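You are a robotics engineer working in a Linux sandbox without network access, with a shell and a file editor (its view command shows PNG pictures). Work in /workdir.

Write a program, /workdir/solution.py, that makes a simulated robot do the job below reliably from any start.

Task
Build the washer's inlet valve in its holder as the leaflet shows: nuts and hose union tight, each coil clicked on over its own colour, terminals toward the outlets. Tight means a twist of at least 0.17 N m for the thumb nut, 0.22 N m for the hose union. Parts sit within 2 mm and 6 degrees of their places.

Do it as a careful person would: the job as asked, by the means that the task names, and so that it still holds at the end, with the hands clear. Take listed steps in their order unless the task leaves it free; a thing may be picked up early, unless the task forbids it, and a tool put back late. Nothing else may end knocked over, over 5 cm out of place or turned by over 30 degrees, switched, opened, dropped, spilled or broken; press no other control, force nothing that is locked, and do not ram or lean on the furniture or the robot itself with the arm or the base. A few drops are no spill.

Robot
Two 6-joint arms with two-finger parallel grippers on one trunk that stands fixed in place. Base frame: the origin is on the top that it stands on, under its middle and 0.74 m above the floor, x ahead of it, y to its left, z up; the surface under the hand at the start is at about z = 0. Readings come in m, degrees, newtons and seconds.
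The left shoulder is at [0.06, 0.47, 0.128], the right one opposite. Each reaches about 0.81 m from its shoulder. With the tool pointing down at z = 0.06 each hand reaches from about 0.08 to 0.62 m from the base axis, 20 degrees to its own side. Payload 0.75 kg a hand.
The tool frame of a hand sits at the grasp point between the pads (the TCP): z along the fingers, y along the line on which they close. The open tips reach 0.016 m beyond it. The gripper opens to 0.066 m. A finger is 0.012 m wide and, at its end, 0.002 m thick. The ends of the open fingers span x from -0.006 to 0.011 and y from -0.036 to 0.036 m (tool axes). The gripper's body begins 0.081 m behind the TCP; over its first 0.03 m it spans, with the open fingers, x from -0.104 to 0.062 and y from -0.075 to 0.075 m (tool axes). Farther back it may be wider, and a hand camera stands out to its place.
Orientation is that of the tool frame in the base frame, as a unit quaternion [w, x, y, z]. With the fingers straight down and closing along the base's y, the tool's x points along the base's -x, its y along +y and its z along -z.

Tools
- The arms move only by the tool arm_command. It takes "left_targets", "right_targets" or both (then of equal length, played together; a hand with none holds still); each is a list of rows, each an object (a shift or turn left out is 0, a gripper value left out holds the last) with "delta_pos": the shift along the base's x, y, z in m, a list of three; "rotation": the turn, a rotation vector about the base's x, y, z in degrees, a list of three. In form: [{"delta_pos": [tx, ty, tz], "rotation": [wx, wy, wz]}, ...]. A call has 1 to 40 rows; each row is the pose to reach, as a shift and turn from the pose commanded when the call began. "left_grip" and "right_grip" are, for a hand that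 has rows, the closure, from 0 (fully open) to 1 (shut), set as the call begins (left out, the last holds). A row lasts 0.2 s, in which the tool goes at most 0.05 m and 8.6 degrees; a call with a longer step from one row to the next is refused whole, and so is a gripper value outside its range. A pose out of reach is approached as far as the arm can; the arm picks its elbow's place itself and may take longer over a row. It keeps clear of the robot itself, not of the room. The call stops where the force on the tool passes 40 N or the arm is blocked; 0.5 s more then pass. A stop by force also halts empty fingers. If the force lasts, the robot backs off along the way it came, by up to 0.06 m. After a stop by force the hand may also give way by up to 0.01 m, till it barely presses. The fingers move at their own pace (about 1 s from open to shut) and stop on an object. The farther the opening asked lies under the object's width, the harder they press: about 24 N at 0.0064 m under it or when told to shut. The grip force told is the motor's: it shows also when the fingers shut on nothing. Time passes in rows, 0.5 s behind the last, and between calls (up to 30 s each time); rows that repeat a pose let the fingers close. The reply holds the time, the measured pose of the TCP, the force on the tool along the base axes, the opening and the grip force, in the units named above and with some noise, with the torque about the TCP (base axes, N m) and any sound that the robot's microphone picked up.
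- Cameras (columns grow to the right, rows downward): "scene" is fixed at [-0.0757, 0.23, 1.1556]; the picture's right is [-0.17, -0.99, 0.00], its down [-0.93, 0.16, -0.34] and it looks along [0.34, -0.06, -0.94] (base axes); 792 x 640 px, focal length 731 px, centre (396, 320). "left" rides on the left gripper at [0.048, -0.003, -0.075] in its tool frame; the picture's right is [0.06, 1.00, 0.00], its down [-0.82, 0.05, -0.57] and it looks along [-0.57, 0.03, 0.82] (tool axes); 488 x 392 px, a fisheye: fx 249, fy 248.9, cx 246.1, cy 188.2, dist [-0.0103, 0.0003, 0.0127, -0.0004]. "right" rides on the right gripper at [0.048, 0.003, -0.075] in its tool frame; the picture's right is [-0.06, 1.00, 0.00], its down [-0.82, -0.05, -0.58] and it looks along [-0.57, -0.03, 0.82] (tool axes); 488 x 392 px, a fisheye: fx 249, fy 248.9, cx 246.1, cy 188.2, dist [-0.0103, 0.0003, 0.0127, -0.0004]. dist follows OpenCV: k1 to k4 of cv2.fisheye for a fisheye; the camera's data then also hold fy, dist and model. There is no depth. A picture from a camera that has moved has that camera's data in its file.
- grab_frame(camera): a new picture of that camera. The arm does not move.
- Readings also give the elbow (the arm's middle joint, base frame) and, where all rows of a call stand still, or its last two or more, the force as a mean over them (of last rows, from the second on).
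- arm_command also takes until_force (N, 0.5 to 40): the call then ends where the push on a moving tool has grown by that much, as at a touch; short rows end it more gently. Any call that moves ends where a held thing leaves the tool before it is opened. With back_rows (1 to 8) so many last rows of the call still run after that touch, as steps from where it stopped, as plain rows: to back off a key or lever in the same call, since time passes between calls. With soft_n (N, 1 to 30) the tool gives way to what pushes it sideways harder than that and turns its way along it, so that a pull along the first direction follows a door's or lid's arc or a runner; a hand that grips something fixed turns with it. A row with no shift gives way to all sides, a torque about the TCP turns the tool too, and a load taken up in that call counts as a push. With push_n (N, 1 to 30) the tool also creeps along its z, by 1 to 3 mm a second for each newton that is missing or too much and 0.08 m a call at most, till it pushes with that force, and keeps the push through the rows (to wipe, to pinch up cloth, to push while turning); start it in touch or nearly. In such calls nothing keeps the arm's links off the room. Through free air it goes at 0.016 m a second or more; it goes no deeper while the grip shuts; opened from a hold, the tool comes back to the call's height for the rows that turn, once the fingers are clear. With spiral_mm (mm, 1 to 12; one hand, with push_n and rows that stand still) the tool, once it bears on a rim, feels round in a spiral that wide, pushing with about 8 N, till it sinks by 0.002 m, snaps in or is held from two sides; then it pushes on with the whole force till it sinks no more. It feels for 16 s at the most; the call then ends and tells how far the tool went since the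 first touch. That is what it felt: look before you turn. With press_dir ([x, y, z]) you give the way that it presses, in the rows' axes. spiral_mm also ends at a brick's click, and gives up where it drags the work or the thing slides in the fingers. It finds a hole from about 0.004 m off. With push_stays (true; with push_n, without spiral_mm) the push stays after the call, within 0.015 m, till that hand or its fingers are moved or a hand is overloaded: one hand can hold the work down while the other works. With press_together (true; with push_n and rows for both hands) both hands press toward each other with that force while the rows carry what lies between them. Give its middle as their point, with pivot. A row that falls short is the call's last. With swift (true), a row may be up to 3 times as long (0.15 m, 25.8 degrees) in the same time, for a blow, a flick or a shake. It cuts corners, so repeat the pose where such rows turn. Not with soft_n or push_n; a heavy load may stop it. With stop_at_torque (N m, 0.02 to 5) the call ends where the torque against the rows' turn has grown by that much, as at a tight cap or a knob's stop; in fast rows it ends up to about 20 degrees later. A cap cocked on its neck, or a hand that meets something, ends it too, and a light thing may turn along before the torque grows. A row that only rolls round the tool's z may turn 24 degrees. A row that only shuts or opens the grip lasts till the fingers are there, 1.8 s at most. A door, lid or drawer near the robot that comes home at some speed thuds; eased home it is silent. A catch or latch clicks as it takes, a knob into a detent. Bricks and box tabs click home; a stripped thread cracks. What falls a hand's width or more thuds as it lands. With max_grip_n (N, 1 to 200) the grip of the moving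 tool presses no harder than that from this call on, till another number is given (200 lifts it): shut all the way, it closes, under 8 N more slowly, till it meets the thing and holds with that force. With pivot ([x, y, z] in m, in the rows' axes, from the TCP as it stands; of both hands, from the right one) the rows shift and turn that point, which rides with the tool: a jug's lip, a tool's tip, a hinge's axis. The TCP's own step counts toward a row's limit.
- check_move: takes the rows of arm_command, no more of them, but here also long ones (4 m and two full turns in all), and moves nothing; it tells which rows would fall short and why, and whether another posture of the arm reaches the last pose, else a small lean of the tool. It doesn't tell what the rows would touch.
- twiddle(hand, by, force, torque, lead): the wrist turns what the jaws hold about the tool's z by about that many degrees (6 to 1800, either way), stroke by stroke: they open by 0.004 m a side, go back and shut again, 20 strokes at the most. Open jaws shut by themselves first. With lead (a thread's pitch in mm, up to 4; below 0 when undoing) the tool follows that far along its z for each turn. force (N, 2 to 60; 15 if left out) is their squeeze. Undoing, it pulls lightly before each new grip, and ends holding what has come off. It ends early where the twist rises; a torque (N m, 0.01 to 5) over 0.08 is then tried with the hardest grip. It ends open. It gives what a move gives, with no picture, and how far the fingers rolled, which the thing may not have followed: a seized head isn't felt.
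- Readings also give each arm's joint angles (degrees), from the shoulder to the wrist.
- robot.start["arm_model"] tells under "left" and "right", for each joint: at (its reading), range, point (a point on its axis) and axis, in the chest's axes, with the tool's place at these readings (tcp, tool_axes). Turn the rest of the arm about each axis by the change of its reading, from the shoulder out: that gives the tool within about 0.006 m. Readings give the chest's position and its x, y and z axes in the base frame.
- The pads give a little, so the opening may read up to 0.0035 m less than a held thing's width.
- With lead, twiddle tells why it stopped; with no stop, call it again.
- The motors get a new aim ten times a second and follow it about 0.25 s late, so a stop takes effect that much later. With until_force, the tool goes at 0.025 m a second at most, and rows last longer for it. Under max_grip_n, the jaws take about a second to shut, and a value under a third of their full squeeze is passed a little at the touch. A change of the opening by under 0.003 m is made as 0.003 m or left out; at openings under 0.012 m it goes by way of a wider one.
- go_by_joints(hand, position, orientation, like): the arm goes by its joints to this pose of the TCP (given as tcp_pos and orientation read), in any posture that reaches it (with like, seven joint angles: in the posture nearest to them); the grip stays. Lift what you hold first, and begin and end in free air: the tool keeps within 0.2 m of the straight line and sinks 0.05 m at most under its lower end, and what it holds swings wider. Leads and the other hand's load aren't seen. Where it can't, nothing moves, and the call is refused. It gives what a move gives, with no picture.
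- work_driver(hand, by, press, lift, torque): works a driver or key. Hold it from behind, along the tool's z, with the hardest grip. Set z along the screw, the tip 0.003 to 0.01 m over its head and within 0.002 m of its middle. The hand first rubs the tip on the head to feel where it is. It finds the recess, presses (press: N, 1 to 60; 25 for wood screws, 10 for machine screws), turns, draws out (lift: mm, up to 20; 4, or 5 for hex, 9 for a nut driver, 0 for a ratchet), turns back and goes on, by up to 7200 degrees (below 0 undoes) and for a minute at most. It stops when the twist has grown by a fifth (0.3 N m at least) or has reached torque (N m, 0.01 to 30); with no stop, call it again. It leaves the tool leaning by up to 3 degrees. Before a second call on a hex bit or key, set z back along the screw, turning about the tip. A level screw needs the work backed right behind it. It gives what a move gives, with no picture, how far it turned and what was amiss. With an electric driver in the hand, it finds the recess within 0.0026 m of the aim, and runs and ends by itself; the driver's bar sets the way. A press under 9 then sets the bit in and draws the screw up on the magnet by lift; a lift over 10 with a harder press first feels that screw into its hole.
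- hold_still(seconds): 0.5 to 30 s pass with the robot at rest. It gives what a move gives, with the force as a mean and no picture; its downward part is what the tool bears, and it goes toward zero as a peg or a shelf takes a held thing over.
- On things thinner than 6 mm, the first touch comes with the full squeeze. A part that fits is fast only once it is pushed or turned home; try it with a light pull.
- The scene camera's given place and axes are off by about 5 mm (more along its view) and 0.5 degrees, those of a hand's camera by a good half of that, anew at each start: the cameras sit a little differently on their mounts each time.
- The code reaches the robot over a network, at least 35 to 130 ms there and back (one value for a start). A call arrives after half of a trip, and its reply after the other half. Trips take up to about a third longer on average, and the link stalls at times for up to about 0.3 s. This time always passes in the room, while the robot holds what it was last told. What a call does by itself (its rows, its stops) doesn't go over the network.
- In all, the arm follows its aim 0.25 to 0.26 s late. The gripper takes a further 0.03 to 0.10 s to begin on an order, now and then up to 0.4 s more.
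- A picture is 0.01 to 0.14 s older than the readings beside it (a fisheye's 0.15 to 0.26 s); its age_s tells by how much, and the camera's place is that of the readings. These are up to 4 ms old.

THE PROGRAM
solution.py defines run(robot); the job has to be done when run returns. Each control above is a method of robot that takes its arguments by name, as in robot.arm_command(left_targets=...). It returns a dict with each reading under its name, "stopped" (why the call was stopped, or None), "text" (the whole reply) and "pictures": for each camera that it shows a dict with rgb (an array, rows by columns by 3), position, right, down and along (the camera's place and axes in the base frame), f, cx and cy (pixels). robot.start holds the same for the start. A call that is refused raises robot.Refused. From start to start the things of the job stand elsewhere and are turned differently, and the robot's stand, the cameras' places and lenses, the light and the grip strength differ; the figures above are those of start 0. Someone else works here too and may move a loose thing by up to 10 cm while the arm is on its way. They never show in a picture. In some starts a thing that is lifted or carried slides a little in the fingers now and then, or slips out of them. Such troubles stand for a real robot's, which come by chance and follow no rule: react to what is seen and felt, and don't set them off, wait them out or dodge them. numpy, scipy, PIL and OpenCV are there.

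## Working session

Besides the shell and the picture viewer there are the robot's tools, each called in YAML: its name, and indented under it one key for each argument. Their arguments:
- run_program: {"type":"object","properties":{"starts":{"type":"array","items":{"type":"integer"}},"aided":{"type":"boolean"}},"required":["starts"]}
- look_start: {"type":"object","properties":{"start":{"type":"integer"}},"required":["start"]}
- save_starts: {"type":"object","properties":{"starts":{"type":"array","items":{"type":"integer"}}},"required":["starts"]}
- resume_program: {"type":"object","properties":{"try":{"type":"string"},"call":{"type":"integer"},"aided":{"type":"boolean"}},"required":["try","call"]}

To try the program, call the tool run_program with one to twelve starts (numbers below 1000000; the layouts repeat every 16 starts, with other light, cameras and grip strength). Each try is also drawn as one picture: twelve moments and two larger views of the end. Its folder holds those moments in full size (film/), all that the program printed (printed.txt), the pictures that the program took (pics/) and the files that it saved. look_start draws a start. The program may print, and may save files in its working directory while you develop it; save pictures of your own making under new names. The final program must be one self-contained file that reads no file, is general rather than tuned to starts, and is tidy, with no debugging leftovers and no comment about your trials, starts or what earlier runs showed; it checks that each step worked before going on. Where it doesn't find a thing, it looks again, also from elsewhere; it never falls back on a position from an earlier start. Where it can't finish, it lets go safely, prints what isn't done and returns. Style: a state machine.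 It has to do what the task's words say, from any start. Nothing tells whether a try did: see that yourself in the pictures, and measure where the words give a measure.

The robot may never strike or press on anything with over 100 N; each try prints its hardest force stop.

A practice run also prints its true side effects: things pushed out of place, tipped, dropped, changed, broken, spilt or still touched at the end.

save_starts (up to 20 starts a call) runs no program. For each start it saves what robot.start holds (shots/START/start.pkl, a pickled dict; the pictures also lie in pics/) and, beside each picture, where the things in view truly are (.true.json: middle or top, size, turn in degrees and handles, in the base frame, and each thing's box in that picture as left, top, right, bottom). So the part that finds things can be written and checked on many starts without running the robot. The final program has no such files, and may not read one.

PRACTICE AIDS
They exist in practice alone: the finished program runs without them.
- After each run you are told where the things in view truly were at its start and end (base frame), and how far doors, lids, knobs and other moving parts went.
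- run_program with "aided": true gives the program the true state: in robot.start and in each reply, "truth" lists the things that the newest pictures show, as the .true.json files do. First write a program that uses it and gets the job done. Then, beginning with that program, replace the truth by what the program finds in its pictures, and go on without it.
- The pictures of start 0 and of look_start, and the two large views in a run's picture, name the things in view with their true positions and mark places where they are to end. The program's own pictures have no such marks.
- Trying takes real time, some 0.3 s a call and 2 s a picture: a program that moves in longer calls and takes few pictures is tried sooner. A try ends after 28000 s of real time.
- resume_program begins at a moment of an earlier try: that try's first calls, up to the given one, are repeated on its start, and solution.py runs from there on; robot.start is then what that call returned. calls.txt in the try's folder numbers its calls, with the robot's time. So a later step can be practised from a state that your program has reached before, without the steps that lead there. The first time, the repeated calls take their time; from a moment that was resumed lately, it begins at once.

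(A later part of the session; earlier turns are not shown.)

```bash
cd /workdir && cat src/h_room.py src/i_steps.py src/j_find.py
```

```text
# ---------------------------------------------------------------- room for the hand

def hand_points(opening):
    """Points all over the gripper, in the tool's frame."""
    points = []
    for back in (0, 2, 4, 7, 10, 14, 19, 25, 32, 40, 50, 62, 78):
        xs = np.linspace(-0.6 - 0.36 * back, 30 if back > 55 else 7.9 + 0.18 * back, 3 + back // 10)
        ys = opening / 2 / MM + np.linspace(0, min(2 + 0.5 * back, 32), 2 + back // 12)
        points += [(x, side * y, 16.5 - back) for x in xs for y in ys for side in (-1, 1)]
    points += [(x, y, z) for x in np.linspace(-104, 62, 10) for y in np.linspace(-75, 75, 9) for z in (-81, -111)]
    points += [(x, y, -66) for x in (35, 50, 65) for y in (-18, 0, 18)]
    return np.array(points) * MM


class Room:
    """The things that were found, and where the table is bare besides."""

    CELL = 4 * MM
    LOW, HIGH = np.array([-0.15, -0.65]), np.array([0.85, 0.75])
    LEAN = 0.3          # whatever else stands on the table (the leaflet) is taken to lean back by this much

    def __init__(self):
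        self.things = []
        self.grid = np.stack(np.meshgrid(*map(np.arange, self.LOW, self.HIGH, [self.CELL] * 2), [0], indexing="ij"), -1)[:, :, 0]
        self.free = np.zeros(self.grid.shape[:2], np.float32)

    def map_table(self, views):
        bare, seen = np.zeros((2,) + self.free.shape)
        for view in views:
            pixels = view.pixels(self.grid)
            weight = sample(view.clear, pixels) * (((self.grid - view.pose.p) ** 2).sum(2) < 0.4 ** 2)
            bare, seen = bare + weight * sample(table_mask(view.image, view.arm), pixels), seen + weight
        known = cv2.morphologyEx((bare > 0.3 * seen + 0.1).astype(np.uint8), cv2.MORPH_OPEN, np.ones((5, 5)))
        for thing in self.things:
            near = thing.distance(self.grid.reshape(-1, 3) + thing.pose.p[2] * EZ) < 16 * MM
            known |= near.reshape(known.shape)
        known = cv2.morphologyEx(known, cv2.MORPH_CLOSE, np.ones((5, 5)))
        self.free = self.CELL * (cv2.distanceTransform(known, cv2.DIST_L2, 5) - cv2.distanceTransform(1 - known, cv2.DIST_L2, 5))

    def from_unknown(self, points):
        cells = (points[None, :, 1::-1] - self.LOW[::-1]) / self.CELL
        return sample(self.free, cells)[0] + self.LEAN * points[:, 2]

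    def from_things(self, points, but=()):
        distance = np.full(len(points), 0.1)
        for thing in self.things:
            near = np.linalg.norm(points - thing.pose.p, axis=1) < thing.kind.radius + thing.kind.height + 0.04
            if thing not in but and near.any():
                distance[near] = np.minimum(distance[near], thing.distance(points[near]))
        return distance

    def of_kind(self, kind):
        return [thing for thing in self.things if thing.kind is kind]


class Grip:
    """How a kind of thing is taken: between which heights and across what width (mm), and in which ways.
    It is put in only with the hand at one of the pitches; a spare pitch will do to move it about on the table."""

    def __init__(self, span, width, pitches=(0,), spare=(), yaws=(0,), spots=((0, 0),), rolls=(0,), squeeze=66,
                 turns=False):
        self.span, self.width, self.turns = np.array(span) * MM, width * MM, turns
        self.shut = max(width - squeeze, 0) * MM
        self.detour = 2.5 if spare else 6           # the cost beyond which setting it down halfway is weighed
        self.ways, self.spare_ways = (
            [(abs(pitch) / 25 + (abs(roll) / 8) ** 2 + np.hypot(*np.subtract(spot, spots[0])) / 15,
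              self.tool_pose(np.array(spot) * MM, yaw * DEG, pitch * DEG, roll * DEG))
             for pitch in chosen for yaw in yaws for spot in spots for roll in rolls] for chosen in (pitches, spare))

    def tool_pose(self, spot, yaw, pitch, roll):
        """The tool's pose in the thing's frame."""
        axes = hand_axes(yaw, pitch) @ turn(roll * EX)
        middle = self.span.mean()
        depth = (middle - self.span[0] - 4.2 * MM * abs(np.sin(pitch)) - self.width / 2 * abs(np.sin(roll))) / np.cos(pitch)
        across = 0 if self.turns else 3.7 * MM - 0.09 * depth       # what is to be turned is held on the wrist's axis
        return Pose(np.r_[spot, middle] - axes @ (across, 0, 16.5 * MM - depth), axes)


class Pinch:
    """How a fallen thing is taken: at which of its points and across what width (mm), closing along which of its axes.
    Let go askew by up to leeway (degrees), it still drops onto its foot."""

    def __init__(self, point, width, leeway, axis=EY, squeeze=66):
        self.point, self.width, self.leeway, self.axis = np.array(point) * MM, width * MM, leeway * DEG, axis
        self.shut = max(width - squeeze, 0) * MM


PICK_GAP, PLACE_GAP = 5 * MM, 2.5 * MM      # between a finger and the thing, on the way down and up
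TIP_CORNERS = np.array([(x, 0, 16.5) for x in (-0.6, 7.9)]) * MM


def stance_cost(arm, room, tool, opening, but):
    """How awkward it is for the hand to stand there and rise from there; infinite where it cannot."""
    points = tool(hand_points(opening))
    bulk = np.linalg.norm(points - tool.p, axis=1) > 0.07       # far from the tips, the hand's place is less sure
    clearance = points[bulk, 2].min() - 4 * MM if points[:, 2].min() > 0 else 0
    for rise in (0, 12 * MM, 24 * MM):
        if clearance > 0.4 * MM:
            clearance = min(clearance, (room.from_things(points + rise * EZ, but) - 4 * MM * bulk).min())
    joints = arm.posture(tool) if clearance > 0.4 * MM else None
    intrusion = max(0.01 - room.from_unknown(points).min(), 0)
    if joints is None or intrusion > 0.05 or arm.posture(tool.raised(0.04)) is None:
        return np.inf
    elbow, bend, wrist = np.degrees(joints[[2, 4, 5]])
    return (4 * np.exp(-clearance / (3 * MM)) + intrusion / 0.01
            + (max(55 - elbow, 0, elbow - 140, 40 - bend) / 15) ** 2 + (wrist / 150) ** 4)


class Route:
    """A way for one arm to bring a thing from where it is to a goal, which for a relay is on the table."""

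    def __init__(self, cost, arm, grip, hold, start, goal, relay=False):
        self.cost, self.arm, self.grip, self.hold = cost, arm, grip, hold
        self.start, self.goal, self.relay = start, goal, relay


def cheapest(found):
    return sorted((route for route in found if route.cost < np.inf), key=lambda route: route.cost)


def routes(arm, room, thing, goal, grip, start=None, spare=False):
    """The arm's ways of doing that, best first."""
    found, start = [], start or thing.pose
    if max(arm.radius(start.p), arm.radius(goal.p)) < 0.72:
        for cost, hold in sorted(grip.ways + grip.spare_ways * spare, key=lambda way: way[0]):
            if any(route.cost < cost + 0.6 for route in found):
                break
            hold = hold.raised(max(0.5 * MM - min(start.p[2], goal.p[2]) - hold(TIP_CORNERS)[:, 2].min(), 0))
            ends = [sorted(((stance_cost(arm, room, pose @ hold, grip.width + 2 * gap, [thing]), k, pose)
                            for k, pose in enumerate(thing.kind.alike(end))), key=lambda entry: entry[:2])[:3]
                    for end, gap in ((start, PICK_GAP), (goal, PLACE_GAP))]
            found += [Route(cost + a + b, arm, grip, hold, first, last) for a, _, first in ends[0] for b, _, last in ends[1]]
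    return cheapest(found)


def free_spots(arms, room, thing, count):
    """Places on the bare table that these arms reach well, the best first."""
    spots = room.grid[::3, ::3].reshape(-1, 3)
    space = np.minimum(room.from_unknown(spots), room.from_things(spots + 5 * MM * EZ, [thing])) - thing.kind.radius
    reach = np.max([abs(np.linalg.norm(spots[:, :2] - arm.shoulder[:2], axis=1) - 0.35) for arm in arms], 0)
    merit = np.minimum(space, 0.045 * (3 - len(arms))) - reach + np.minimum(np.linalg.norm(spots, axis=1), 0.17) - (space < 0.015)
    for _ in range(count):
        spot = spots[merit.argmax()]
        merit[np.linalg.norm(spots - spot, axis=1) < 0.04] = -np.inf
        yield spot


def asides(room, thing, route):
    """The ways of leaving a route's load on a free spot instead, best first."""
    arm, grip, hold = route.arm, route.grip, route.hold
    goals = [upright(*spot, yaw * DEG) for spot in free_spots([arm], room, thing, 3) for yaw in range(0, 360, 45)]
    return cheapest(Route(stance_cost(arm, room, goal @ hold, grip.width + 2 * PICK_GAP, [thing]), arm, grip, hold,
                          route.start, goal, True) for goal in goals)


def relays(giver, taker, room, thing, goal, grip):
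    """The giver's ways of setting a thing down on the table where the taker can fetch it to the goal, best first."""
    found = []
    for spot in free_spots((giver, taker), room, thing, 4):
        spot = upright(*spot, goal.yaw)
        first = routes(giver, room, thing, spot, grip, spare=True)
        second = first and routes(taker, room, thing, goal, grip, spot)
        found += [Route(route.cost + second[0].cost, giver, grip, route.hold, route.start, route.goal, True)
                  for route in first if second]
        if any(route.cost < 3 for route in found):
            break
    return cheapest(found)


# ---------------------------------------------------------------- standing a fallen thing up

STEEP, LEVEL = np.radians([-46, -40, -34, -26, 34, 42, 48, 54]), np.radians([-20, 0, 20])     # pitches of the hand


def pinchings(arm, room, thing, start, pitches):
    """The arm's ways of taking a fallen thing, as routes that go nowhere, best first."""
    found, floor = [], Thing(thing.kind, start).bottom
    for pinch, pose, side in product(PINCHES[thing.kind], thing.kind.alike(start)[:12], (-1, 1)):
        across = side * pose.R @ pinch.axis
        for pitch in pitches if abs(across[2]) < 0.1 else ():
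            axes = hand_axes(np.arctan2(-across[0], across[1]), pitch)
            tool = Pose(pose(pinch.point) - axes @ np.array([3.3, 0, 12]) * MM, axes)
            tool = tool.raised(max(floor + 0.9 * MM - tool(TIP_CORNERS)[:, 2].min(), 0))
            cost = stance_cost(arm, room, tool, pinch.width + 2 * PICK_GAP, [thing]) + max(pitch, 0)
            found.append(Route(cost, arm, pinch, pose.inverse @ tool, pose, pose))
    return cheapest(found)


def tippings(arm, room, thing, start, pitches, tilt):
    """The arm's ways of setting a fallen thing down on a free spot at about that tilt, best first."""
    kind, options, found = thing.kind, {}, []
    for taking, pitch in product(pinchings(arm, room, thing, start, pitches), pitches):
        lying = Thing(kind, kind.grounded(kind.centred(hand_axes(0, pitch) @ taking.hold.R.T)))
        askew = abs(lying.pose.tilt - tilt) / (2 * DEG if pitches is LEVEL else 20 * DEG if tilt else taking.grip.leeway)
        if askew < 1:
            cost = taking.cost + 3 * askew ** 2 + (lying.middle[2] - 15 * MM) / (8 * MM) * (kind is COIL)
            options.setdefault((pitch, round(lying.pose.tilt / DEG), round(lying.top / MM)), (cost, taking, lying.pose))
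    spots = list(free_spots([arm], room, thing, 5)) if options else []
    for cost, taking, lying in sorted(options.values(), key=lambda option: option[0]):
        if not any(route.cost < cost + 0.6 for route in found):
            for spot, heading in product(spots, np.arange(8) * 45 * DEG):
                goal = upright(*spot, arm.azimuth(spot) + heading) @ lying
                more = stance_cost(arm, room, goal @ taking.hold, taking.grip.width + 2 * PICK_GAP, [thing])
                found.append(Route(cost + more, arm, taking.grip, taking.hold, taking.start, goal, True))
    return cheapest(found)


def turnings(arms, room, thing):
    """The ways of giving a fallen thing a quarter turn toward standing, or of moving it to where that is easier."""
    def best(start, pitches, tilt):
        return cheapest(route for arm in arms for route in tippings(arm, room, thing, start, pitches, tilt))

    tilt = 90 * DEG if thing.pose.tilt > 150 * DEG else 0
    found = best(thing.pose, STEEP, tilt)
    if not any(route.cost < 6 for route in found):
        for move in best(thing.pose, LEVEL, thing.pose.tilt)[:12]:
            move.cost += min([route.cost for route in best(move.goal, STEEP, tilt)] + [np.inf]) + 1
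            found.append(move)
            if move.cost < 6:
                break
    return cheapest(found)


# ---------------------------------------------------------------- the leaflet's steps

LEANS = (0, -15, -25, 15, 25, 35)
GRIPS = {
    BODY: Grip((4, 16.5), 32, (0, 10, 20), yaws=(90,), spots=((0, 30), (0, 33))),
    DIAPHRAGM: Grip((10, 16), 12, LEANS, squeeze=7.5),
    PLUNGER: Grip((17, 30), 7, LEANS),
    TUBE: Grip((25, 42), 17.3, LEANS),
    PLATE: Grip((-2.5, 6.5), 32, (0, 15, 25, 35), spots=((0, 0), (-12, 0)), rolls=(0, -8, 8)),
    NUT: Grip((3, 14), 22, spare=LEANS[1:], turns=True),
    STRAINER: Grip((18, 28), 12, LEANS),
    SEAL: Grip((0.5, 5.5), 24, spare=LEANS[1:], squeeze=3.2),
    UNION: Grip((4, 19), 35, spare=LEANS[1:], turns=True),
    COIL: Grip((18, 26), 30, spare=LEANS[1:], yaws=(90, -90)),
}
PINCHES = {
    DIAPHRAGM: [Pinch((0, 0, 1.5), 23, 45, squeeze=11)],
    PLUNGER: [Pinch((0, 0, 21), 7, 3)],
    TUBE: [Pinch((0, 0, 6.5), 30, 25)],
    NUT: [Pinch((0, 0, 8.6), 22, 25)],
    STRAINER: [Pinch((0, 0, 14), 24, 35)],
    UNION: [Pinch((0, 0, 10), 35, 35)],
    COIL: [Pinch((0, 0, 13), 30, 30, EX), Pinch((0, -4, 10.5), 38, 30)],
}
THREADS = {NUT: (1 * MM, 0.17), UNION: (1.8 * MM, 0.22)}      # pitch, and twist when tight
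MOUTHS = {PLUNGER: [(0, 0, z) for z in (10, 11, 12)], TUBE: spots_round(10, 4.3)}     # dark till it sits in its seat
STRADDLE = {BODY: (27, 24), DIAPHRAGM: (6, 16), PLUNGER: (0, 30), TUBE: (6, 42), PLATE: (22, 4), STRAINER: (6, 28),
            SEAL: (15, 5), COIL: (21, 26)}      # opening and height (mm) at which the fingertips can press a thing down


class Step:
    """One thing to put in. Its seat is in the body's frame; it meets its guide at entry above the seat, and comes to
    rest on its thread at rest above it."""

    def __init__(self, name, kind, seat, entry, rest=0.0):
        self.name, self.kind, self.seat = name, kind, Pose(np.array(seat) * MM)
        self.entry, self.rest = entry * MM, rest * MM


SIDES = {-80: "left", -40: "left", 0: "middle", 40: "right", 80: "right"}
BODY_IN_HOLDER = Pose((0, -15 * MM, 12 * MM))
STEPS = ([Step("valve body", BODY, (0, 0, 0), 13)]
         + [Step(SIDES[x] + " diaphragm", DIAPHRAGM, (x, 0, 15), 9) for x in BORES]
         + [Step(SIDES[x] + " plunger", PLUNGER, (x, 0, 21), 10) for x in BORES]
         + [Step(SIDES[x] + " guide tube", TUBE, (x, 0, 19.5), 31.5) for x in BORES]
         + [Step("clamp plate", PLATE, (0, 0, 28), 33.5)]
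         + [Step(SIDES[x] + " thumb nut", NUT, (x, 0, 32), 16, 5.7) for x in STUDS]
         + [Step("strainer", STRAINER, (0, INLET, 32), 13), Step("seal", SEAL, (0, INLET, 47.3), 12.5),
            Step("hose union", UNION, (0, INLET, 37.7), 8.5, 5.6)]
         + [Step(SIDES[x] + " coil", COIL, (x, 0, 32), 29.5) for x in (0, -40, 40)])


# ---------------------------------------------------------------- telling the things apart

def hue(colour):
    return np.angle(np.log(colour) @ np.exp(2j * np.pi * np.arange(3) / 3))


def coil_colour(coil):
    return "red" if hue(coil.colour) < 27 * DEG else "yellow" if hue(coil.colour) < 58 * DEG else "green"


def ring_colours(body, views):
    """The colours of the three outlets' rings, in the order of the bores."""
    hues = [hue(colour_of(body, views, [(x + across, -22, 15.2) for across in (-1.5, 0, 1.5)], [body])) for x in BORES]
    return [("red", "yellow", "green")[rank] for rank in np.argsort(np.argsort(hues))]


def coloured_like(kind, colour):
    """Whether a colour, in shares of the table's, is one that this kind of thing can have."""
    red, green = np.log(colour[:2] / colour[2])
    grey = 0.1 < red < 0.75 and abs(green - 0.4 * red) < 0.15
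    return {DIAPHRAGM: colour.max() < 0.45, STRAINER: red < -0.1 and colour[2] > 0.5,
            TUBE: grey and colour[0] > 1.2, UNION: grey and 0.6 < colour[0] < 1.9, PLATE: grey,
            NUT: red > 0.75 and green > 0.5 * red, SEAL: red > 0.8 and green < 0.65 * red,
            COIL: max(red, green) > 0.25}.get(kind, True)


def stands_free(thing, views, others):
    """Whether bare table shows round a thing, wherever the others do not hide it: not so round a printed picture."""
    points = circle_points(thing.middle * (1, 1, 0), thing.kind.radius + 12 * MM, EX, EY, 4 * MM)[0]
    bare = np.concatenate([table_mask(colours_at(view, points, others + [thing]), view.arm)
                           for view in best_views(thing.kind, thing.pose, views)])
    stands_free.share = bare.sum(), len(bare)  # DEV
    return bare.sum() + 4 > 0.45 * len(bare)


def find(kind, candidates, views, count, taken):
    """Up to so many things of a kind that the views bear out, the surest first, apart from those taken."""
    def apart(thing, others):
        return all(other.distance(thing.pose([(0, 0, 0.75 * kind.height)]))[0] > 2 * MM for other in others)

    found = []
    for score, pose in candidates:
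        if apart(Thing(kind, pose), taken):
            thing = seen_in(views, Thing(kind, pose), taken)
            if thing.support > 0.42 and coloured_like(kind, thing.colour) and stands_free(thing, views, taken):
                found.append((score + thing.support, thing))
    for score, thing in sorted(found, key=lambda entry: -entry[0])[:count + 2]: say('   cand', thing, score - thing.support, thing.colour)  # DEV
    kept = []
    for _, thing in sorted(found, key=lambda entry: -entry[0]):
        if apart(thing, kept):
            kept.append(thing)
    return kept[:count]


def seen_in(views, thing, things):
    """A thing, with its colour, as the best of these views show it among the other things."""
    views, blockers = best_views(thing.kind, thing.pose, views), thing.neighbours(things)
    seen = fit(thing.kind, thing.pose, views, blockers=blockers)
    seen.colour = colour_of(seen, views, blockers=blockers)
    return seen
```

```bash
cd /workdir && sed -n 1,290p src/k_job.py
```

```text
# ---------------------------------------------------------------- the job

# Poses round each shoulder: radius, azimuth, height, heading from the azimuth, pitch.
SURVEY = {
    "left": [(.45, -60, .14, 0, -20), (.5, -60, .14, -120, -20), (.4, -60, .14, -40, -20), (.4, -60, .1, 80, -20),
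             (.5, -75, .14, 80, -20), (.45, -70, .08, 40, 0), (.3, -75, .14, -120, -20), (.3, -80, .09, 0, 25),
             (.25, -90, .14, 40, -20), (.2, -105, .14, 40, -20), (.25, -60, .09, -60, 0), (.35, -45, .1, 40, 25),
             (.3, -45, .14, -40, -20), (.25, -30, .14, -80, -20), (.25, -15, .14, -120, -20),
             (.25, -15, .14, -80, -20), (.25, -15, .14, 120, -20), (.25, -30, .14, 120, -20)],
    "right": [(.45, 45, .14, 40, -20), (.5, 45, .1, 40, -20), (.5, 30, .1, 40, -20), (.4, 30, .09, 40, 25),
              (.45, 30, .1, 0, -20), (.45, 45, .1, 0, -20), (.5, 45, .1, -40, -20), (.5, 45, .14, -120, -20),
              (.55, 60, .09, 0, 25), (.5, 75, .14, -80, -20), (.45, 75, .14, -120, -20), (.3, 75, .14, -120, -20),
              (.2, 75, .14, -80, -20), (.25, 75, .14, 0, -20), (.32, 80, .14, 0, -20), (.35, 55, .09, 60, 0),
              (.3, 35, .12, -40, 0)]}
PARK = {"left": (.24, -35, .2, 0, 0), "right": (.24, 20, .2, 0, 0)}
TABLE = np.array([(-0.03, -0.45), (0.66, 0.54)])
STOCK = ((HOLDER, 1, 0), (BODY, 1, 0), (PLATE, 1, 14), (RACK, 1, 0), (SEAL, 1, 22), (COIL, 3, 0), (UNION, 1, 0),
         (NUT, 2, 0), (TUBE, 3, 0), (DIAPHRAGM, 3, 0), (STRAINER, 1, 0), (PLUNGER, 3, 5))   # count, height (mm)
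RACK_HOLES = [Pose((side * x * MM, 0, 5 * MM)) for x in (-15.3, 24.7, 64.7) for side in (-1, 1)]
FINGERTIPS = Pose(16.5 * MM * EZ)               # on the wrist's axis
PADS = Pose(np.array([3.7, 0, 16.5]) * MM)      # between the middles of the tips
IN_HAND = np.array([1.5 * MM, 0.2 * MM, 2 * MM, 0.3 * DEG, 3 * DEG, 0.3 * DEG])     # along the tool's axes
IN_POCKET = np.array([1 * MM, 1 * MM, 0.1 * MM, 0.03 * DEG, 0.03 * DEG, 0.5 * DEG])
IN_SEAT = np.array([1 * MM, 1 * MM, 3 * MM, 4 * DEG, 4 * DEG, 3 * DEG])
FEELERS = MM * np.array([0 * EX, 0 * EX, EX, -EX, EY, -EY, 2 * EX, -2 * EX])      # how to aim off, try by try


def round_shoulder(arm, radius, azimuth, z, heading, pitch):
    place = arm.shoulder[:2] + radius * np.array([np.cos(azimuth * DEG), np.sin(azimuth * DEG)])
    return Pose(np.r_[place, z], hand_axes((azimuth + heading) * DEG, pitch * DEG))


class Job:
    """A state machine: each state is a method that returns the next one, or raises Trouble."""

    PATIENCE = 12       # troubles that one step may meet

    def __init__(self, robot):
        self.robot = robot
        self.arms = [Arm(robot, side) for side in ("left", "right")]
        self.arm = self.arms[0]             # the one that works; the other is parked
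        self.room, self.built, self.todo = Room(), [], list(STEPS)
        self.calibration_views, self.surveys = [], 0
        self.troubles = self.misses = 0     # in this step: all troubles, and the times it did not go in
        self.thing = self.held = None       # the thing being put in, and its pose in the tool's frame

    def run(self):
        state = self.begin
        while state:
            checkpoint(self, state)  # DEV
            try:
                state = state()
            except (Trouble, self.robot.Refused) as trouble:
                print("%s: %s" % (self.todo[0].name if self.todo else "end", trouble))
                self.troubles += 1
                state = self.after_trouble(state)

    def after_trouble(self, state):
        if state == self.finish:
            return None
        if state == self.give_up:
            return self.finish
        if self.troubles > self.PATIENCE:
            return self.give_up
        if state in (self.screw, self.screw_again):
            return self.screw_again
        return state if state in (self.tamp, self.survey) else self.recover

    # ------------------------------------------------------------ moving about

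    def use(self, arm):
        if arm is not self.arm:
            self.park()
            arm.read(self.arm.reply)
            self.arm = arm

    def nearer_arm(self, point):
        return min(self.arms, key=lambda arm: arm.radius(point))

    def park(self):
        self.travel(round_shoulder(self.arm, *PARK[self.arm.side]))

    @property
    def skyline(self):
        """The height of the tallest thing."""
        return max([0.05] + [thing.top for thing in self.built])

    @property
    def hang(self):
        """How far the hand or its load reaches under the TCP."""
        return max(20 * MM, self.arm.pose.p[2] - self.load.bottom) if self.held else 20 * MM

    @property
    def load(self):
        return Thing(self.thing.kind, self.arm.pose @ self.held)

    def travel(self, goal, opening=None):
        """Goes to a pose over the top of everything."""
        arm, height = self.arm, self.skyline + 28 * MM + self.hang
        arm.move(*arm.way_up(arm.pose, height), *arm.way_up(goal, height)[::-1], goal, opening=opening)

    def rise(self, top):
        """Draws the hand and its load slowly up till they are clear of that height."""
        self.arm.move(*self.arm.way_up(self.arm.pose, top + 6 * MM + self.hang), pace=0.008)

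    def look_from(self, places):
        """Views from those of these poses round the shoulder that the arm can take."""
        arm, views = self.arm, []
        for radius, azimuth, z, heading, pitch in places:
            pose = round_shoulder(arm, radius, azimuth, max(z, self.skyline + 0.05) if self.built else z, heading, pitch)
            if arm.posture(pose) is not None:
                (arm.move if views else self.travel)(pose, opening=arm.WIDEST)
                views.append(arm.view())
        return views

    def look_round(self, point, spread):
        """Views of a place from four sides."""
        self.use(self.nearer_arm(point))
        arm = self.arm
        radius, azimuth = np.clip(arm.radius(point), 0.2 + spread, 0.5 - spread), arm.azimuth(point)
        return self.look_from([(radius + spread * out, (azimuth + spread * side / radius) / DEG, 0.12, heading, -20)
                               for out, side, heading in ((0, 1, -100), (-1, 0, -30), (1, 0, 30), (0, -1, 100))])

    # ------------------------------------------------------------ finding the things

    def begin(self):
        self.arm = self.arms[1]
        self.use(self.arms[0])
        return self.survey

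    def survey(self):
        """Looks all over the table, from other places each time; the first views also calibrate the arms."""
        change = np.array([-0.01, 4, 0, 12, 0]) * (0, 1, -1)[self.surveys % 3]
        self.surveys += 1
        views = []
        for arm in sorted(self.arms, key=lambda arm: arm is not self.arm):
            self.use(arm)
            views += self.look_from(SURVEY[arm.side] + change)
        if not self.room.things:
            self.calibration_views += views
            if min(calibrate(self.arms, self.calibration_views)) < 150:
                raise Trouble("the hands' views of the table do not agree")
        self.calibration_views = []
        complete = self.take_stock(views, TABLE)
        self.room.map_table(views)
        return self.choose if complete or self.surveys > 1 else self.survey

    def search(self):
        """Looks for a thing round the place where it was last."""
        if self.thing:
            self.room.things.remove(self.thing)
            place, self.thing = self.thing.middle, None
            if self.take_stock(self.look_round(place, 0.06), place[:2] + [[-0.17], [0.17]], place):
                return self.choose
        self.troubles += 3
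        return self.survey

    def take_stock(self, views, window, middle=None):
        """Forgets the loose things that the views no longer show, adds the missing ones; tells whether all are known."""
        room, maps = self.room, EdgeMaps(views, *window)
        for thing in list(room.things):
            if thing not in self.built and thing.kind not in (HOLDER, STAND) and (
                    middle is None or np.linalg.norm(thing.pose.p - middle) < 0.08):
                room.things.remove(thing)
                seen = seen_in(views, thing, room.things)
                if seen.support > 0.38 and coloured_like(seen.kind, seen.colour):
                    room.things.append(seen)
                else: say("forgot", seen)  # DEV
        for kind, count, usual in STOCK:
            missing = count - len(room.of_kind(kind))
            if missing:
                stances = [] if kind is PLUNGER else [Pose(usual * MM * EZ)]
                if self.surveys > 1 or middle is not None:
                    stances += [stance.raised(z * MM) for stance in kind.stances for z in (0, 12)][usual == 0:]
                candidates = [one for stance in stances for one in maps.candidates(kind, stance, missing + (2 if kind.period else 8))]
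                if kind is PLUNGER:
                    candidates += [(0.3, rack.pose @ hole) for rack in room.of_kind(RACK) for hole in RACK_HOLES]
                found = find(kind, candidates, views, missing, room.things)
                room.things += found + [Thing(STAND, plate.pose.raised(-usual * MM)) for plate in found
                                        if kind is PLATE and not room.of_kind(STAND) and plate.bottom > 13 * MM]
                if found: say("found", *found)  # DEV
        return all(len(room.of_kind(kind)) == count for kind, count, _ in STOCK)

    # ------------------------------------------------------------ fetching

    def choose(self):
        """Picks the thing for the next step, the arm and the way to hold it."""
        if not self.todo:
            return self.finish
        self.step = step = self.todo[0]
        loose = [thing for thing in self.room.of_kind(step.kind) if thing not in self.built
                 and (step.kind is not COIL or coil_colour(thing) == self.rings[BORES.index(round(step.seat.p[0] / MM))])]
        if not loose or not self.room.of_kind(HOLDER):
            raise Trouble("not found")
        relayed = self.thing
        for thing in sorted(loose, key=lambda thing: (thing is not relayed, np.linalg.norm(thing.pose.p - self.seat().p))):
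            found = turnings(self.arms, self.room, thing) if thing.fallen else self.bringings(thing, thing is relayed)
            if found:
                break
        else:
            raise Trouble("no hand can bring it from where it is")
        self.thing, self.route = thing, min(found, key=lambda route: route.cost + route.relay)
        self.grip = self.route.grip
        self.turned = self.seat().inverse @ self.route.goal
        say("==", step.name, self.route.arm.side, self.route.cost, "relay" * self.route.relay, "r", self.route.arm.radius(self.route.start.p), self.route.arm.radius(self.route.goal.p), "lean", np.arccos(-(self.route.start @ self.route.hold).R[2, 2]) / DEG, np.arccos(-(self.route.goal @ self.route.hold).R[2, 2]) / DEG, "tilt", self.route.start.tilt / DEG, self.route.goal.tilt / DEG)  # DEV
        return self.locate

    def bringings(self, thing, relayed):
        """The ways of bringing a standing thing to its seat, with one hand or by way of the table."""
        goal, grip = self.seat(), GRIPS[thing.kind]
        found = [route for arm in self.arms for route in routes(arm, self.room, thing, goal, grip)]
        if any(route.cost < grip.detour or relayed for route in found):
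            return found
        return found + relays(self.nearer_arm(thing.pose.p), self.nearer_arm(goal.p), self.room, thing, goal, grip)

    def seat(self):
        if self.step.kind is BODY:
            return self.room.of_kind(HOLDER)[0].pose @ BODY_IN_HOLDER
        return self.built[0].pose @ self.step.seat

    def holding(self):
        arm, grip = self.arm, self.grip
        least = grip.shut - 2 * MM if grip.shut else grip.width - 5 * MM
        return arm.squeeze > 0.8 and least < arm.opening < grip.width + 2 * MM

    @property
    def load_kind(self):
        """The load's shape in the fingers; the soft things, which are not squeezed all the way, give."""
        share = min((self.arm.opening + 1 * MM) / self.grip.width, 1) if self.grip.shut else 1
        return self.thing.kind.squashed(share)

    def locate(self):
        """Brings the open hand over the thing and finds its exact place."""
        route, thing = self.route, self.thing
        self.use(route.arm)
        arm, kind, blockers = self.arm, thing.kind, thing.neighbours(self.room.things)
        tool, opening = route.start @ route.hold, self.grip.width + 2 * PICK_GAP
        above = tool.raised(thing.top + 8 * MM - tool(TIP_CORNERS)[:, 2].min())
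        if kind is PLUNGER:         # only its long sides show well, so it takes two views to place it
            self.travel(above.raised(15 * MM), opening)
            views = [arm.side_view()]
            arm.move(above)
        else:
            self.travel(above, opening)
            views = []
        views.append(arm.view())
        seen = fit_around(kind, route.start, views, blockers)
        say("look", seen, route.start.way_to(seen.pose))  # DEV
        if kind in (NUT, COIL) and self.troubles <= self.PATIENCE:
            flipped = fit_around(kind, kind.flipped(route.start), views, blockers)
            say("flipped", flipped.support)  # DEV
            if flipped.support > max(seen.support + 0.07, 0.4):
                thing.pose, self.troubles = flipped.pose, self.troubles + 1
                return self.choose
        if seen.support < 0.35:
            raise Trouble("it is no longer where it was")
        thing.pose = seen.pose
        return self.take

    def take(self):
        """Grips the thing, sees how it lies in the fingers and lifts it."""
        arm, thing, kind = self.arm, self.thing, self.thing.kind
        tool, blockers = thing.pose @ self.route.hold, thing.neighbours(self.room.things)
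        arm.move(tool, pace=0.012)
        arm.settle(tool, side=0.8 * MM, height=0.8 * MM, yaw=(1 if kind.period else 2 if thing.fallen else 5) * DEG)
        arm.grip(self.grip.shut)
        view = arm.view()
        if not self.holding():
            raise Trouble("the fingers did not get it")
        across = view.tool.R[:, 1]
        centred = thing.pose.moved(across * (across @ (view.tool.p - tool.p)))
        gripped = fit(self.load_kind, centred, [view], reaches=(3, 2, 1.5, 1.5), blockers=blockers)
        plain = kind is not PLUNGER and gripped.support > 0.35 and np.linalg.norm(gripped.middle - Thing(kind, centred).middle) < 2 * MM
        self.held = view.tool.inverse @ (gripped.pose if plain else centred)
        self.held_look = self.load_in(view, [self.held], blockers).pose
        say("gripped", arm.tries, arm.opening, arm.squeeze, gripped.support, plain, centred.way_to(gripped.pose), self.held.way_to(self.held_look))  # DEV
        arm.move(arm.pose.raised(0.02), pace=0.008)
        return self.carry

    def load_in(self, view, guesses, blockers=()):
        """The load in the tool's frame, as this view alone shows it."""
        seen = best_fit(self.load_kind, [view.tool @ held for held in guesses], [view], IN_HAND, reaches=(2.5, 1.5, 1.5),
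                        blockers=blockers, axes=view.tool.R)
        return Thing(seen.kind, view.tool.inverse @ seen.pose, seen.support)

    def look_at_load(self):
        """Makes sure that the load is still there, and follows it where it has slid or swung; gives the view."""
        view = self.arm.view()
```

```bash
cd /workdir && sed -n 291,560p src/k_job.py; cat src/z_run.py exp/rec.py mk.sh ds.py
```

```text
        if not self.holding():
            raise Trouble("it slipped out of the fingers")
        pads, down = Pose(PADS.p - 4 * MM * EZ), -view.tool.R[2]
        still = self.load_in(view, [self.held_look])
        moved = self.load_in(view, [pads.moved(slide * MM * down, swing * DEG * EY) @ pads.inverse @ self.held_look
                                    for slide in (0, 3, 6, 9) for swing in (0, -10, 10, -22, 22)])
        seen = moved if moved.support > max(still.support + 0.18, 0.45) else still
        slid = self.held_look.way_to(seen.pose)
        say("in hand", still.support, moved.support, self.arm.opening, slid, self.held_look.way_to(moved.pose))  # DEV
        if seen is moved or (seen.support > 0.45 and np.abs(slid[[0, 2, 4]] / (2 * MM, 3 * MM, 4 * DEG)).max() > 1):
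            self.held, self.held_look = self.held.moved(slid[:3], slid[3:]), seen.pose
            say("SLID")  # DEV
        return view

    def carry(self):
        arm, route = self.arm, self.route
        if route.relay:
            self.travel((route.goal @ route.hold).raised(10 * MM))
            self.look_at_load()
            return self.set_down
        self.travel((self.seat() @ self.turned).raised(self.step.entry + 10 * MM) @ self.held.inverse)
        view = self.look_at_load()
        if self.built:
            body, load = self.built[0], Thing(self.thing.kind, view.tool @ self.held)
            seen = fit(BODY, body.pose, [view], IN_POCKET, (2, 1.5, 1.5), [load] + self.built[1:])
            say("body", seen.support, body.pose.way_to(seen.pose))  # DEV
            if seen.support > 0.25:
                body.pose = seen.pose
        return self.put_in

    # ------------------------------------------------------------ putting in

    def height_over(self, seat):
        return (self.arm.pose @ self.held).p[2] - seat.p[2]

    def lower(self, seat):
        """Feeds the load down toward a seat till it is there or bears on something; tells how far above it it is."""
        arm = self.arm
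        while self.height_over(seat) > -0.5 * MM:
            before = self.height_over(seat)
            arm.move(seat.raised(max(before - 7 * MM, -2 * MM)) @ self.held.inverse, pace=0.004, free=False)
            if before - self.height_over(seat) < 2 * MM:
                arm.dip(3 * MM)
                if before - self.height_over(seat) < 2 * MM:
                    break
        say("down", seat.way_to(arm.pose @ self.held), arm.force)  # DEV
        return self.height_over(seat)

    def enter(self, aim, level):
        """Lines the load up just over the height at which it meets a guide, and dips it in."""
        arm = self.arm
        arm.move(aim.raised(level + 3 * MM) @ self.held.inverse, pace=0.005, free=level == self.step.entry)
        arm.settle(aim.raised(level), self.held, 0.45 * MM, 1.7 * MM, (0.4 if self.thing.kind.period else 5) * DEG, 3 * MM)
        say("hover", arm.tries, aim.way_to(arm.pose @ self.held))  # DEV
        arm.dip(self.height_over(aim) - level + 3 * MM)
        say("dip", aim.way_to(arm.pose @ self.held), arm.force)  # DEV

    def release(self):
        arm = self.arm
        top = max(self.skyline, self.load.top) if self.held else self.skyline
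        arm.relax(max(self.grip.width + 2 * (PICK_GAP if self.route.relay else PLACE_GAP), arm.opening))
        self.held = None
        self.rise(top)

    def set_down(self):
        """Leaves the load on the table: for the other hand, or to drop into a better stance."""
        thing, goal = self.thing, self.route.goal
        self.lower(thing.kind.grounded(goal @ self.route.hold @ self.held) if thing.fallen else goal)
        self.release()
        if thing.fallen:
            thing.pose, self.troubles = goal, self.troubles + 1
            return self.search if self.troubles <= self.PATIENCE else self.give_up
        seen = fit(thing.kind, goal, [self.arm.view()], reaches=(8, 6, 4, 3, 2, 1.5))
        say("relayed", seen, goal.way_to(seen.pose))  # DEV
        thing.pose = seen.pose
        if seen.support < 0.33:
            raise Trouble("it is not where it was set down")
        return self.choose

    def put_in(self):
        """Enters the load; where it bears on a rim, lifts it a little and tries again beside."""
        arm, step = self.arm, self.step
        seat, level = self.seat() @ self.turned, step.entry
        arm.clicked = False
        for _ in range(4):
            aim = seat.moved(hand_axes(heading_and_lean(arm.pose.R)[0]) @ FEELERS[self.misses % len(FEELERS)])
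            self.enter(aim, level)
            left = self.lower(aim.raised(step.rest))
            if left < 3 * MM:
                return self.screw if step.kind in THREADS else self.press if step.kind is COIL else self.let_go
            level = step.entry if step.rest + left > step.entry - 2 * MM else step.rest + left
            self.misses += 1
        raise Trouble("it does not go in")

    def regrip(self, angle, height, spot=FINGERTIPS):
        """Opens, rolls back to an angle and takes hold again, with that spot of the tool that far above the seat."""
        arm = self.arm
        if arm.opening < self.grip.width + PLACE_GAP:
            arm.relax(self.grip.width + 2 * PLACE_GAP)
        arm.send(arm.rolled(angle, 22 * DEG))
        tips = Pose(self.seat().p + height * EZ, hand_axes(heading_and_lean(arm.pose.R)[0]))
        if np.hypot(*((arm.pose @ spot).p - tips.p)[:2]) > 6 * MM:
            raise Trouble("the hand is pushed off")
        arm.settle(tips, spot, 0.9 * MM, 1.2 * MM, 8 * DEG)
        arm.grip(0)
        say("regrip", arm.tries, ((arm.pose @ spot).p - self.seat().p) * 1000, arm.opening)  # DEV
        if not self.holding():
            raise Trouble("the fingers did not get it")

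    def screw(self):
        """Turns a nut or the union down stroke by stroke, till it meets its seat and comes tight."""
        arm, grip, rise = self.arm, self.grip, self.step.rest
        pitch, tight = THREADS[self.thing.kind]
        self.thing.pose, self.held = self.seat() @ self.turned, None
        arm.relax(grip.width + 2 * PLACE_GAP)
        first, last = arm.roll_range()
        for _ in range(int(2 * np.pi * (rise / pitch + 4) / (last - first))):
            self.regrip(first, grip.span[0] + rise)
            before = arm.joints[5]
            arm.bear_down(1.5 * MM)
            met = arm.twist(last, 12 * DEG, 0.6 * tight)
            rise = max(rise - pitch * abs(arm.joints[5] - before) / (2 * np.pi), 0)
            say("stroke", met, (arm.joints[5] - before) / DEG, ((arm.pose @ FINGERTIPS).p - self.seat().p) * 1000, arm.opening, arm.torque)  # DEV
            if met and self.tighten(first, min(rise, 1 * MM), tight):
                return self.let_go
        raise Trouble("it does not come tight")

    def tighten(self, first, rise, tight):
        """Short strokes, each from a fresh grip, till two have met more than the twist asked for; tells whether they did."""
        arm, met = self.arm, 0
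        for start in first + np.arange(7) * 7 * DEG:
            self.regrip(start, self.grip.span[0] + rise, PADS)
            met += arm.twist(start + 30 * DEG, 5 * DEG, 1.3 * tight)
            say("tighten", met, (arm.chain.screw * arm.joints[5] - start) / DEG, ((arm.pose @ PADS).p - self.seat().p) * 1000, arm.opening, arm.torque, arm.reply["stopped"])  # DEV
            if met == 2:
                return True
        return False

    def screw_again(self):
        """Brings the open hand up, and down again round the thing in its seat."""
        if self.arm.pose.p[2] < self.skyline + 30 * MM:
            self.release()
        self.use(self.route.arm)
        tool = self.thing.pose.raised(self.step.rest) @ self.route.hold
        above = tool.raised(self.thing.kind.height)
        self.travel(above, self.grip.width + 2 * PLACE_GAP)
        self.arm.settle(above, height=2 * MM, yaw=5 * DEG)
        self.arm.move(tool, pace=0.005)
        return self.screw

    def press(self):
        """Pushes a coil till it clicks."""
        arm = self.arm
        if not arm.clicked:
            arm.push(arm.pose, 33)
        say("press", arm.clicked, self.seat().way_to(arm.pose @ self.held))  # DEV
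        if arm.clicked:
            return self.let_go
        self.let_go()
        return self.tamp

    def tamp(self):
        """Presses on a thing from above with the fingertips."""
        self.use(self.route.arm)
        arm, thing = self.arm, self.thing
        opening, height = np.array(STRADDLE[thing.kind]) * MM
        tool = Pose(thing.pose.p + height * EZ, (thing.pose @ self.route.hold).R) @ PADS.inverse
        self.travel(tool.raised(self.step.entry + 4 * MM), opening)
        arm.settle(tool.raised(self.step.entry + 2 * MM), height=2 * MM)
        if thing.kind is COIL:
            arm.move(tool.raised(6 * MM), pace=0.005)
            arm.settle(tool.raised(6 * MM), height=2 * MM)
        arm.clicked = False
        arm.push(tool, 33 if thing.kind is COIL else 8)
        say("tamped", arm.clicked, tool.way_to(arm.pose))  # DEV
        self.rise(self.skyline)
        if thing.kind is COIL and not arm.clicked:
            raise Trouble("it does not click")
        return self.check

    def let_go(self):
        self.thing.pose = self.seat() @ self.turned
        self.release()
        return self.check

    def inspect(self, views):
        """Whether the views show the thing at its seat, and whether it sits right there."""
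        seat, kind, blockers = self.thing.pose, self.thing.kind, self.thing.neighbours(self.room.things)
        if kind in MOUTHS:          # their edges are faint in the body, but what they cover is dark
            others = [thing for thing in self.built[1:] if np.hypot(*(thing.pose.p - seat.p)[:2]) > 10 * MM]
            say("covered", [colour_of(self.thing, [view], MOUTHS[kind], others)[0].round(2).item() for view in views])  # DEV
            return all(colour_of(self.thing, [view], MOUTHS[kind], others)[0] > 0.25 for view in views), True
        home = fit(kind, seat, views, IN_SEAT, (2.5, 2, 1.5, 1.5), blockers)
        high = best_fit(kind, [seat.raised(z * MM) for z in (4, 8, 12)], views, IN_SEAT, blockers=blockers)
        seen = high if high.support > home.support + 0.1 else home
        off = seat.way_to(seen.pose)
        say("placed", home.support, high.support, off, colour_of(seen, views))  # DEV
        return (seen.support > (0.3 if coloured_like(kind, colour_of(seen, views)) else 0.55),
                np.abs(off[:5] / np.r_[2 * MM, 2 * MM, 2.5 * MM, 6 * DEG, 6 * DEG]).max() < 1)

    def check(self):
        """Looks whether the thing sits in its seat; from more sides where one view leaves a doubt."""
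        arm, thing, kind = self.arm, self.thing, self.thing.kind
        arm.move(arm.pose.raised(12 * MM), opening=0.05)
        views = [arm.view()] + ([arm.side_view()] if kind is PLUNGER else [])
        there, right = self.inspect(views)
        if kind is BODY or not (there and right):
            views = self.look_round(thing.pose.p, 0.04) + views * (kind not in MOUTHS)
            there, right = self.inspect(views)
        if not there:
            raise Trouble("it is not in its seat")
        if not right:
            print("%s: it does not sit right" % self.step.name)
            self.troubles += 1
            if self.troubles > self.PATIENCE:
                return self.give_up
            return self.screw_again if kind in THREADS else self.tamp if self.troubles % 3 else self.choose
        if kind is BODY:
            thing.pose = fit(BODY, thing.pose, views, blockers=thing.neighbours(self.room.things)).pose
            self.rings = ring_colours(thing, views)
            say("rings", self.rings)  # DEV
        self.built.append(thing)
        self.todo.pop(0)
        self.thing, self.troubles, self.misses = None, 0, 0
        return self.choose

    # ------------------------------------------------------------ when things go wrong, and the end

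    def recover(self):
        """Comes up from where the hand is; goes on with its load, or looks for the thing again."""
        arm = self.arm
        if self.held and self.holding():
            self.rise((arm.pose @ self.held).p[2] + self.step.entry)
            if self.misses >= len(FEELERS):         # it may not lie in the fingers as thought: take it anew
                self.route, self.misses = (asides(self.room, self.thing, self.route) + [self.route])[0], 0
            return self.carry
        if self.held:
            self.thing.pose = upright(*self.load.middle[:2])
        if self.thing:
            self.release()
        return self.search

    def give_up(self):
        """Leaves a load on a free spot, or where it came from."""
        if self.held and self.holding():
            place = ([route.goal for route in asides(self.room, self.thing, self.route)] + [self.route.start])[0]
            self.rise(self.skyline)
            self.travel(place.raised(20 * MM) @ self.held.inverse)
            self.lower(place)
        if self.thing:
            self.release()
        return self.finish

    def finish(self):
        print("Not done: " + ", ".join(step.name for step in self.todo) if self.todo else "The valve is built.")
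        self.park()
        return None


def run(robot):
    Job(robot).run()


# ---- development recorder
import pickle as _pk, traceback as _tb, time as _time, io as _io, glob as _glob, sys as _sys
RESUME = None   # (run folder, checkpoint number)
STOP = None     # stop when this many steps are built
class Rec:
    def __init__(s, robot):
        s._r = robot; s.start = robot.start; s.Refused = robot.Refused; s.log = []; s.n = 0; s.t = 0
    def __getattr__(s, name):
        f = getattr(s._r, name)
        def g(**k):
            r = f(**k); s.n += 1; s.t = r.get('time_s', s.t)
            s.log.append({'n': s.n, 'call': name, 'args': k, 'reply': r}); return r
        return g
    def note(s, **k): s.log.append({'n': s.n, 'call': 'note', **k})
    def save(s): _pk.dump({'start': s.start, 'log': s.log}, open('log.pkl', 'wb'))
def _fmt(x):
    if isinstance(x, Thing): return '%s %s y%.1f s%.2f' % (x.kind.name, np.round(x.pose.p * 1000, 1), x.pose.yaw / DEG, x.support)
    if isinstance(x, np.ndarray) and x.shape == (6,): return '[%.1f %.1f %.1f | %.1f %.1f %.1f]' % (*(x[:3] * 1000), *np.degrees(x[3:]))
    if isinstance(x, (float, np.floating)): return '%.4g' % x if abs(x) < .1 else '%.2f' % x
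    return str(x)
_print = print
def say(*a):
    with open('say.txt', 'a') as f: _print('%d/%.0f' % (REC.n, REC.t), *map(_fmt, a), file=f)
def tell(*a): say('!!', *a); _print('%d' % REC.n, *[str(x)[:300] for x in a], flush=True)
def extra(arm): return [line[:90] for line in arm.reply["text"].split("\n") if not line.startswith(("left", "right", "chest", "time"))]
class _P(_pk.Pickler):
    def persistent_id(s, o):
        if o is REC: return ('rec',)
        if isinstance(o, type) and globals().get(o.__name__) is o and o.__module__ == Pose.__module__: return ('g', o.__name__)
        if isinstance(o, Kind): return ('g', next(k for k, v in globals().items() if v is o))
        if isinstance(o, Step) and o in STEPS: return ('step', STEPS.index(o))
        if isinstance(o, Grip): return ('grip', next(k for k, v in globals().items() if isinstance(v, Kind) and GRIPS.get(v) is o))
        if isinstance(o, View):
            if not hasattr(o, 'file'):
                o.file = 'view%d_%d.pkl' % (REC.n, id(o)); d = {k: v for k, v in o.__dict__.items() if k not in ('image', 'clear', 'arm')}
                _P(open(o.file, 'wb')).dump((o.arm.side, d))
            return ('view', o.file)
    def reducer_override(s, o):
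        if not isinstance(o, type) and type(o).__module__ == Pose.__module__ and hasattr(o, '__dict__') and not callable(type(o).__dict__.get('__get__')) and type(o).__name__ in globals():
            return object.__new__, (type(o),), o.__dict__
        return NotImplemented
class _U(_pk.Unpickler):
    views = {}
    def persistent_load(s, p):
        if p[0] == 'rec': return REC
        if p[0] == 'g': return globals()[p[1]]
        if p[0] == 'step': return STEPS[p[1]]
        if p[0] == 'grip': return GRIPS[globals()[p[1]]]
        if p[1] not in _U.views:
            side, d = _U(open(_glob.glob('/workdir/runs/*/' + p[1])[0], 'rb')).load(); v = object.__new__(View); v.__dict__.update(d); v.side = side; _U.views[p[1]] = v
        return _U.views[p[1]]
def restore(folder, n):
    job, name = _U(open(_glob.glob('/workdir/runs/%s*/ck%d_*.pkl' % (folder, n))[-1], 'rb')).load()
    for v in _U.views.values(): v.arm = job.arms[v.side == 'right']
    return job, name
class Stop(BaseException): pass
def checkpoint(job, state):
    if not _glob.glob('ck%d_*.pkl' % REC.n): _P(open('ck%d_%s.pkl' % (REC.n, state.__name__), 'wb')).dump((job, state.__name__))
    if STOP is not None and len(job.built) >= STOP and state.__name__ == 'choose': raise Stop
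def run(robot):
    rec = Rec(robot); globals()['REC'] = rec; globals()['print'] = tell
    np.set_printoptions(precision=2, suppress=True, linewidth=200)
    try:
        if RESUME and robot.start['time_s'] > 1:
            job, name = restore(*RESUME); rec.n = RESUME[1]; job.__dict__.pop('survey', 0); job.begin = getattr(job, name); globals().get('patch', id)(job); job.run()
        else: main(rec)
    except Stop: pass
    except Exception: _print(_tb.format_exc()[-1500:])
    rec.save()
#!/bin/bash
cd /workdir
if [ "$1" = final ]; then cat src/*.py | grep -v "# DEV" > solution.py; else (cat src/*.py | sed 's/^def run(robot)/def main(robot)/'; cat exp/rec.py "$@") > solution.py; fi
python3 -m py_compile solution.py
python3 -c "import runpy; runpy.run_path(\"solution.py\")"
# builds v/checks.pkl : for each check, the job state and its views
exec(open('/workdir/hh.py').read().split("if __name__")[0])
def dataset(runs,state):
    for run in runs:
        C=cks(run); job0,_=ck(run,[n for n,s in C if s=='choose'][0]); VV=run_views(run,job0); start,log=load(run); E={e['n']:e for e in log if e['call']!='note'}
        for (n,s),(m,_) in zip(C,C[1:]+[(9999,0)]):
            if s==state:
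                job,_=ck(run,n); V=[(k,v) for k,v in VV.items() if n<k<=m]
                if V: yield run,n,job,[v for k,v in V],[E[k]['reply'].get('truth',[]) for k,v in V]
```

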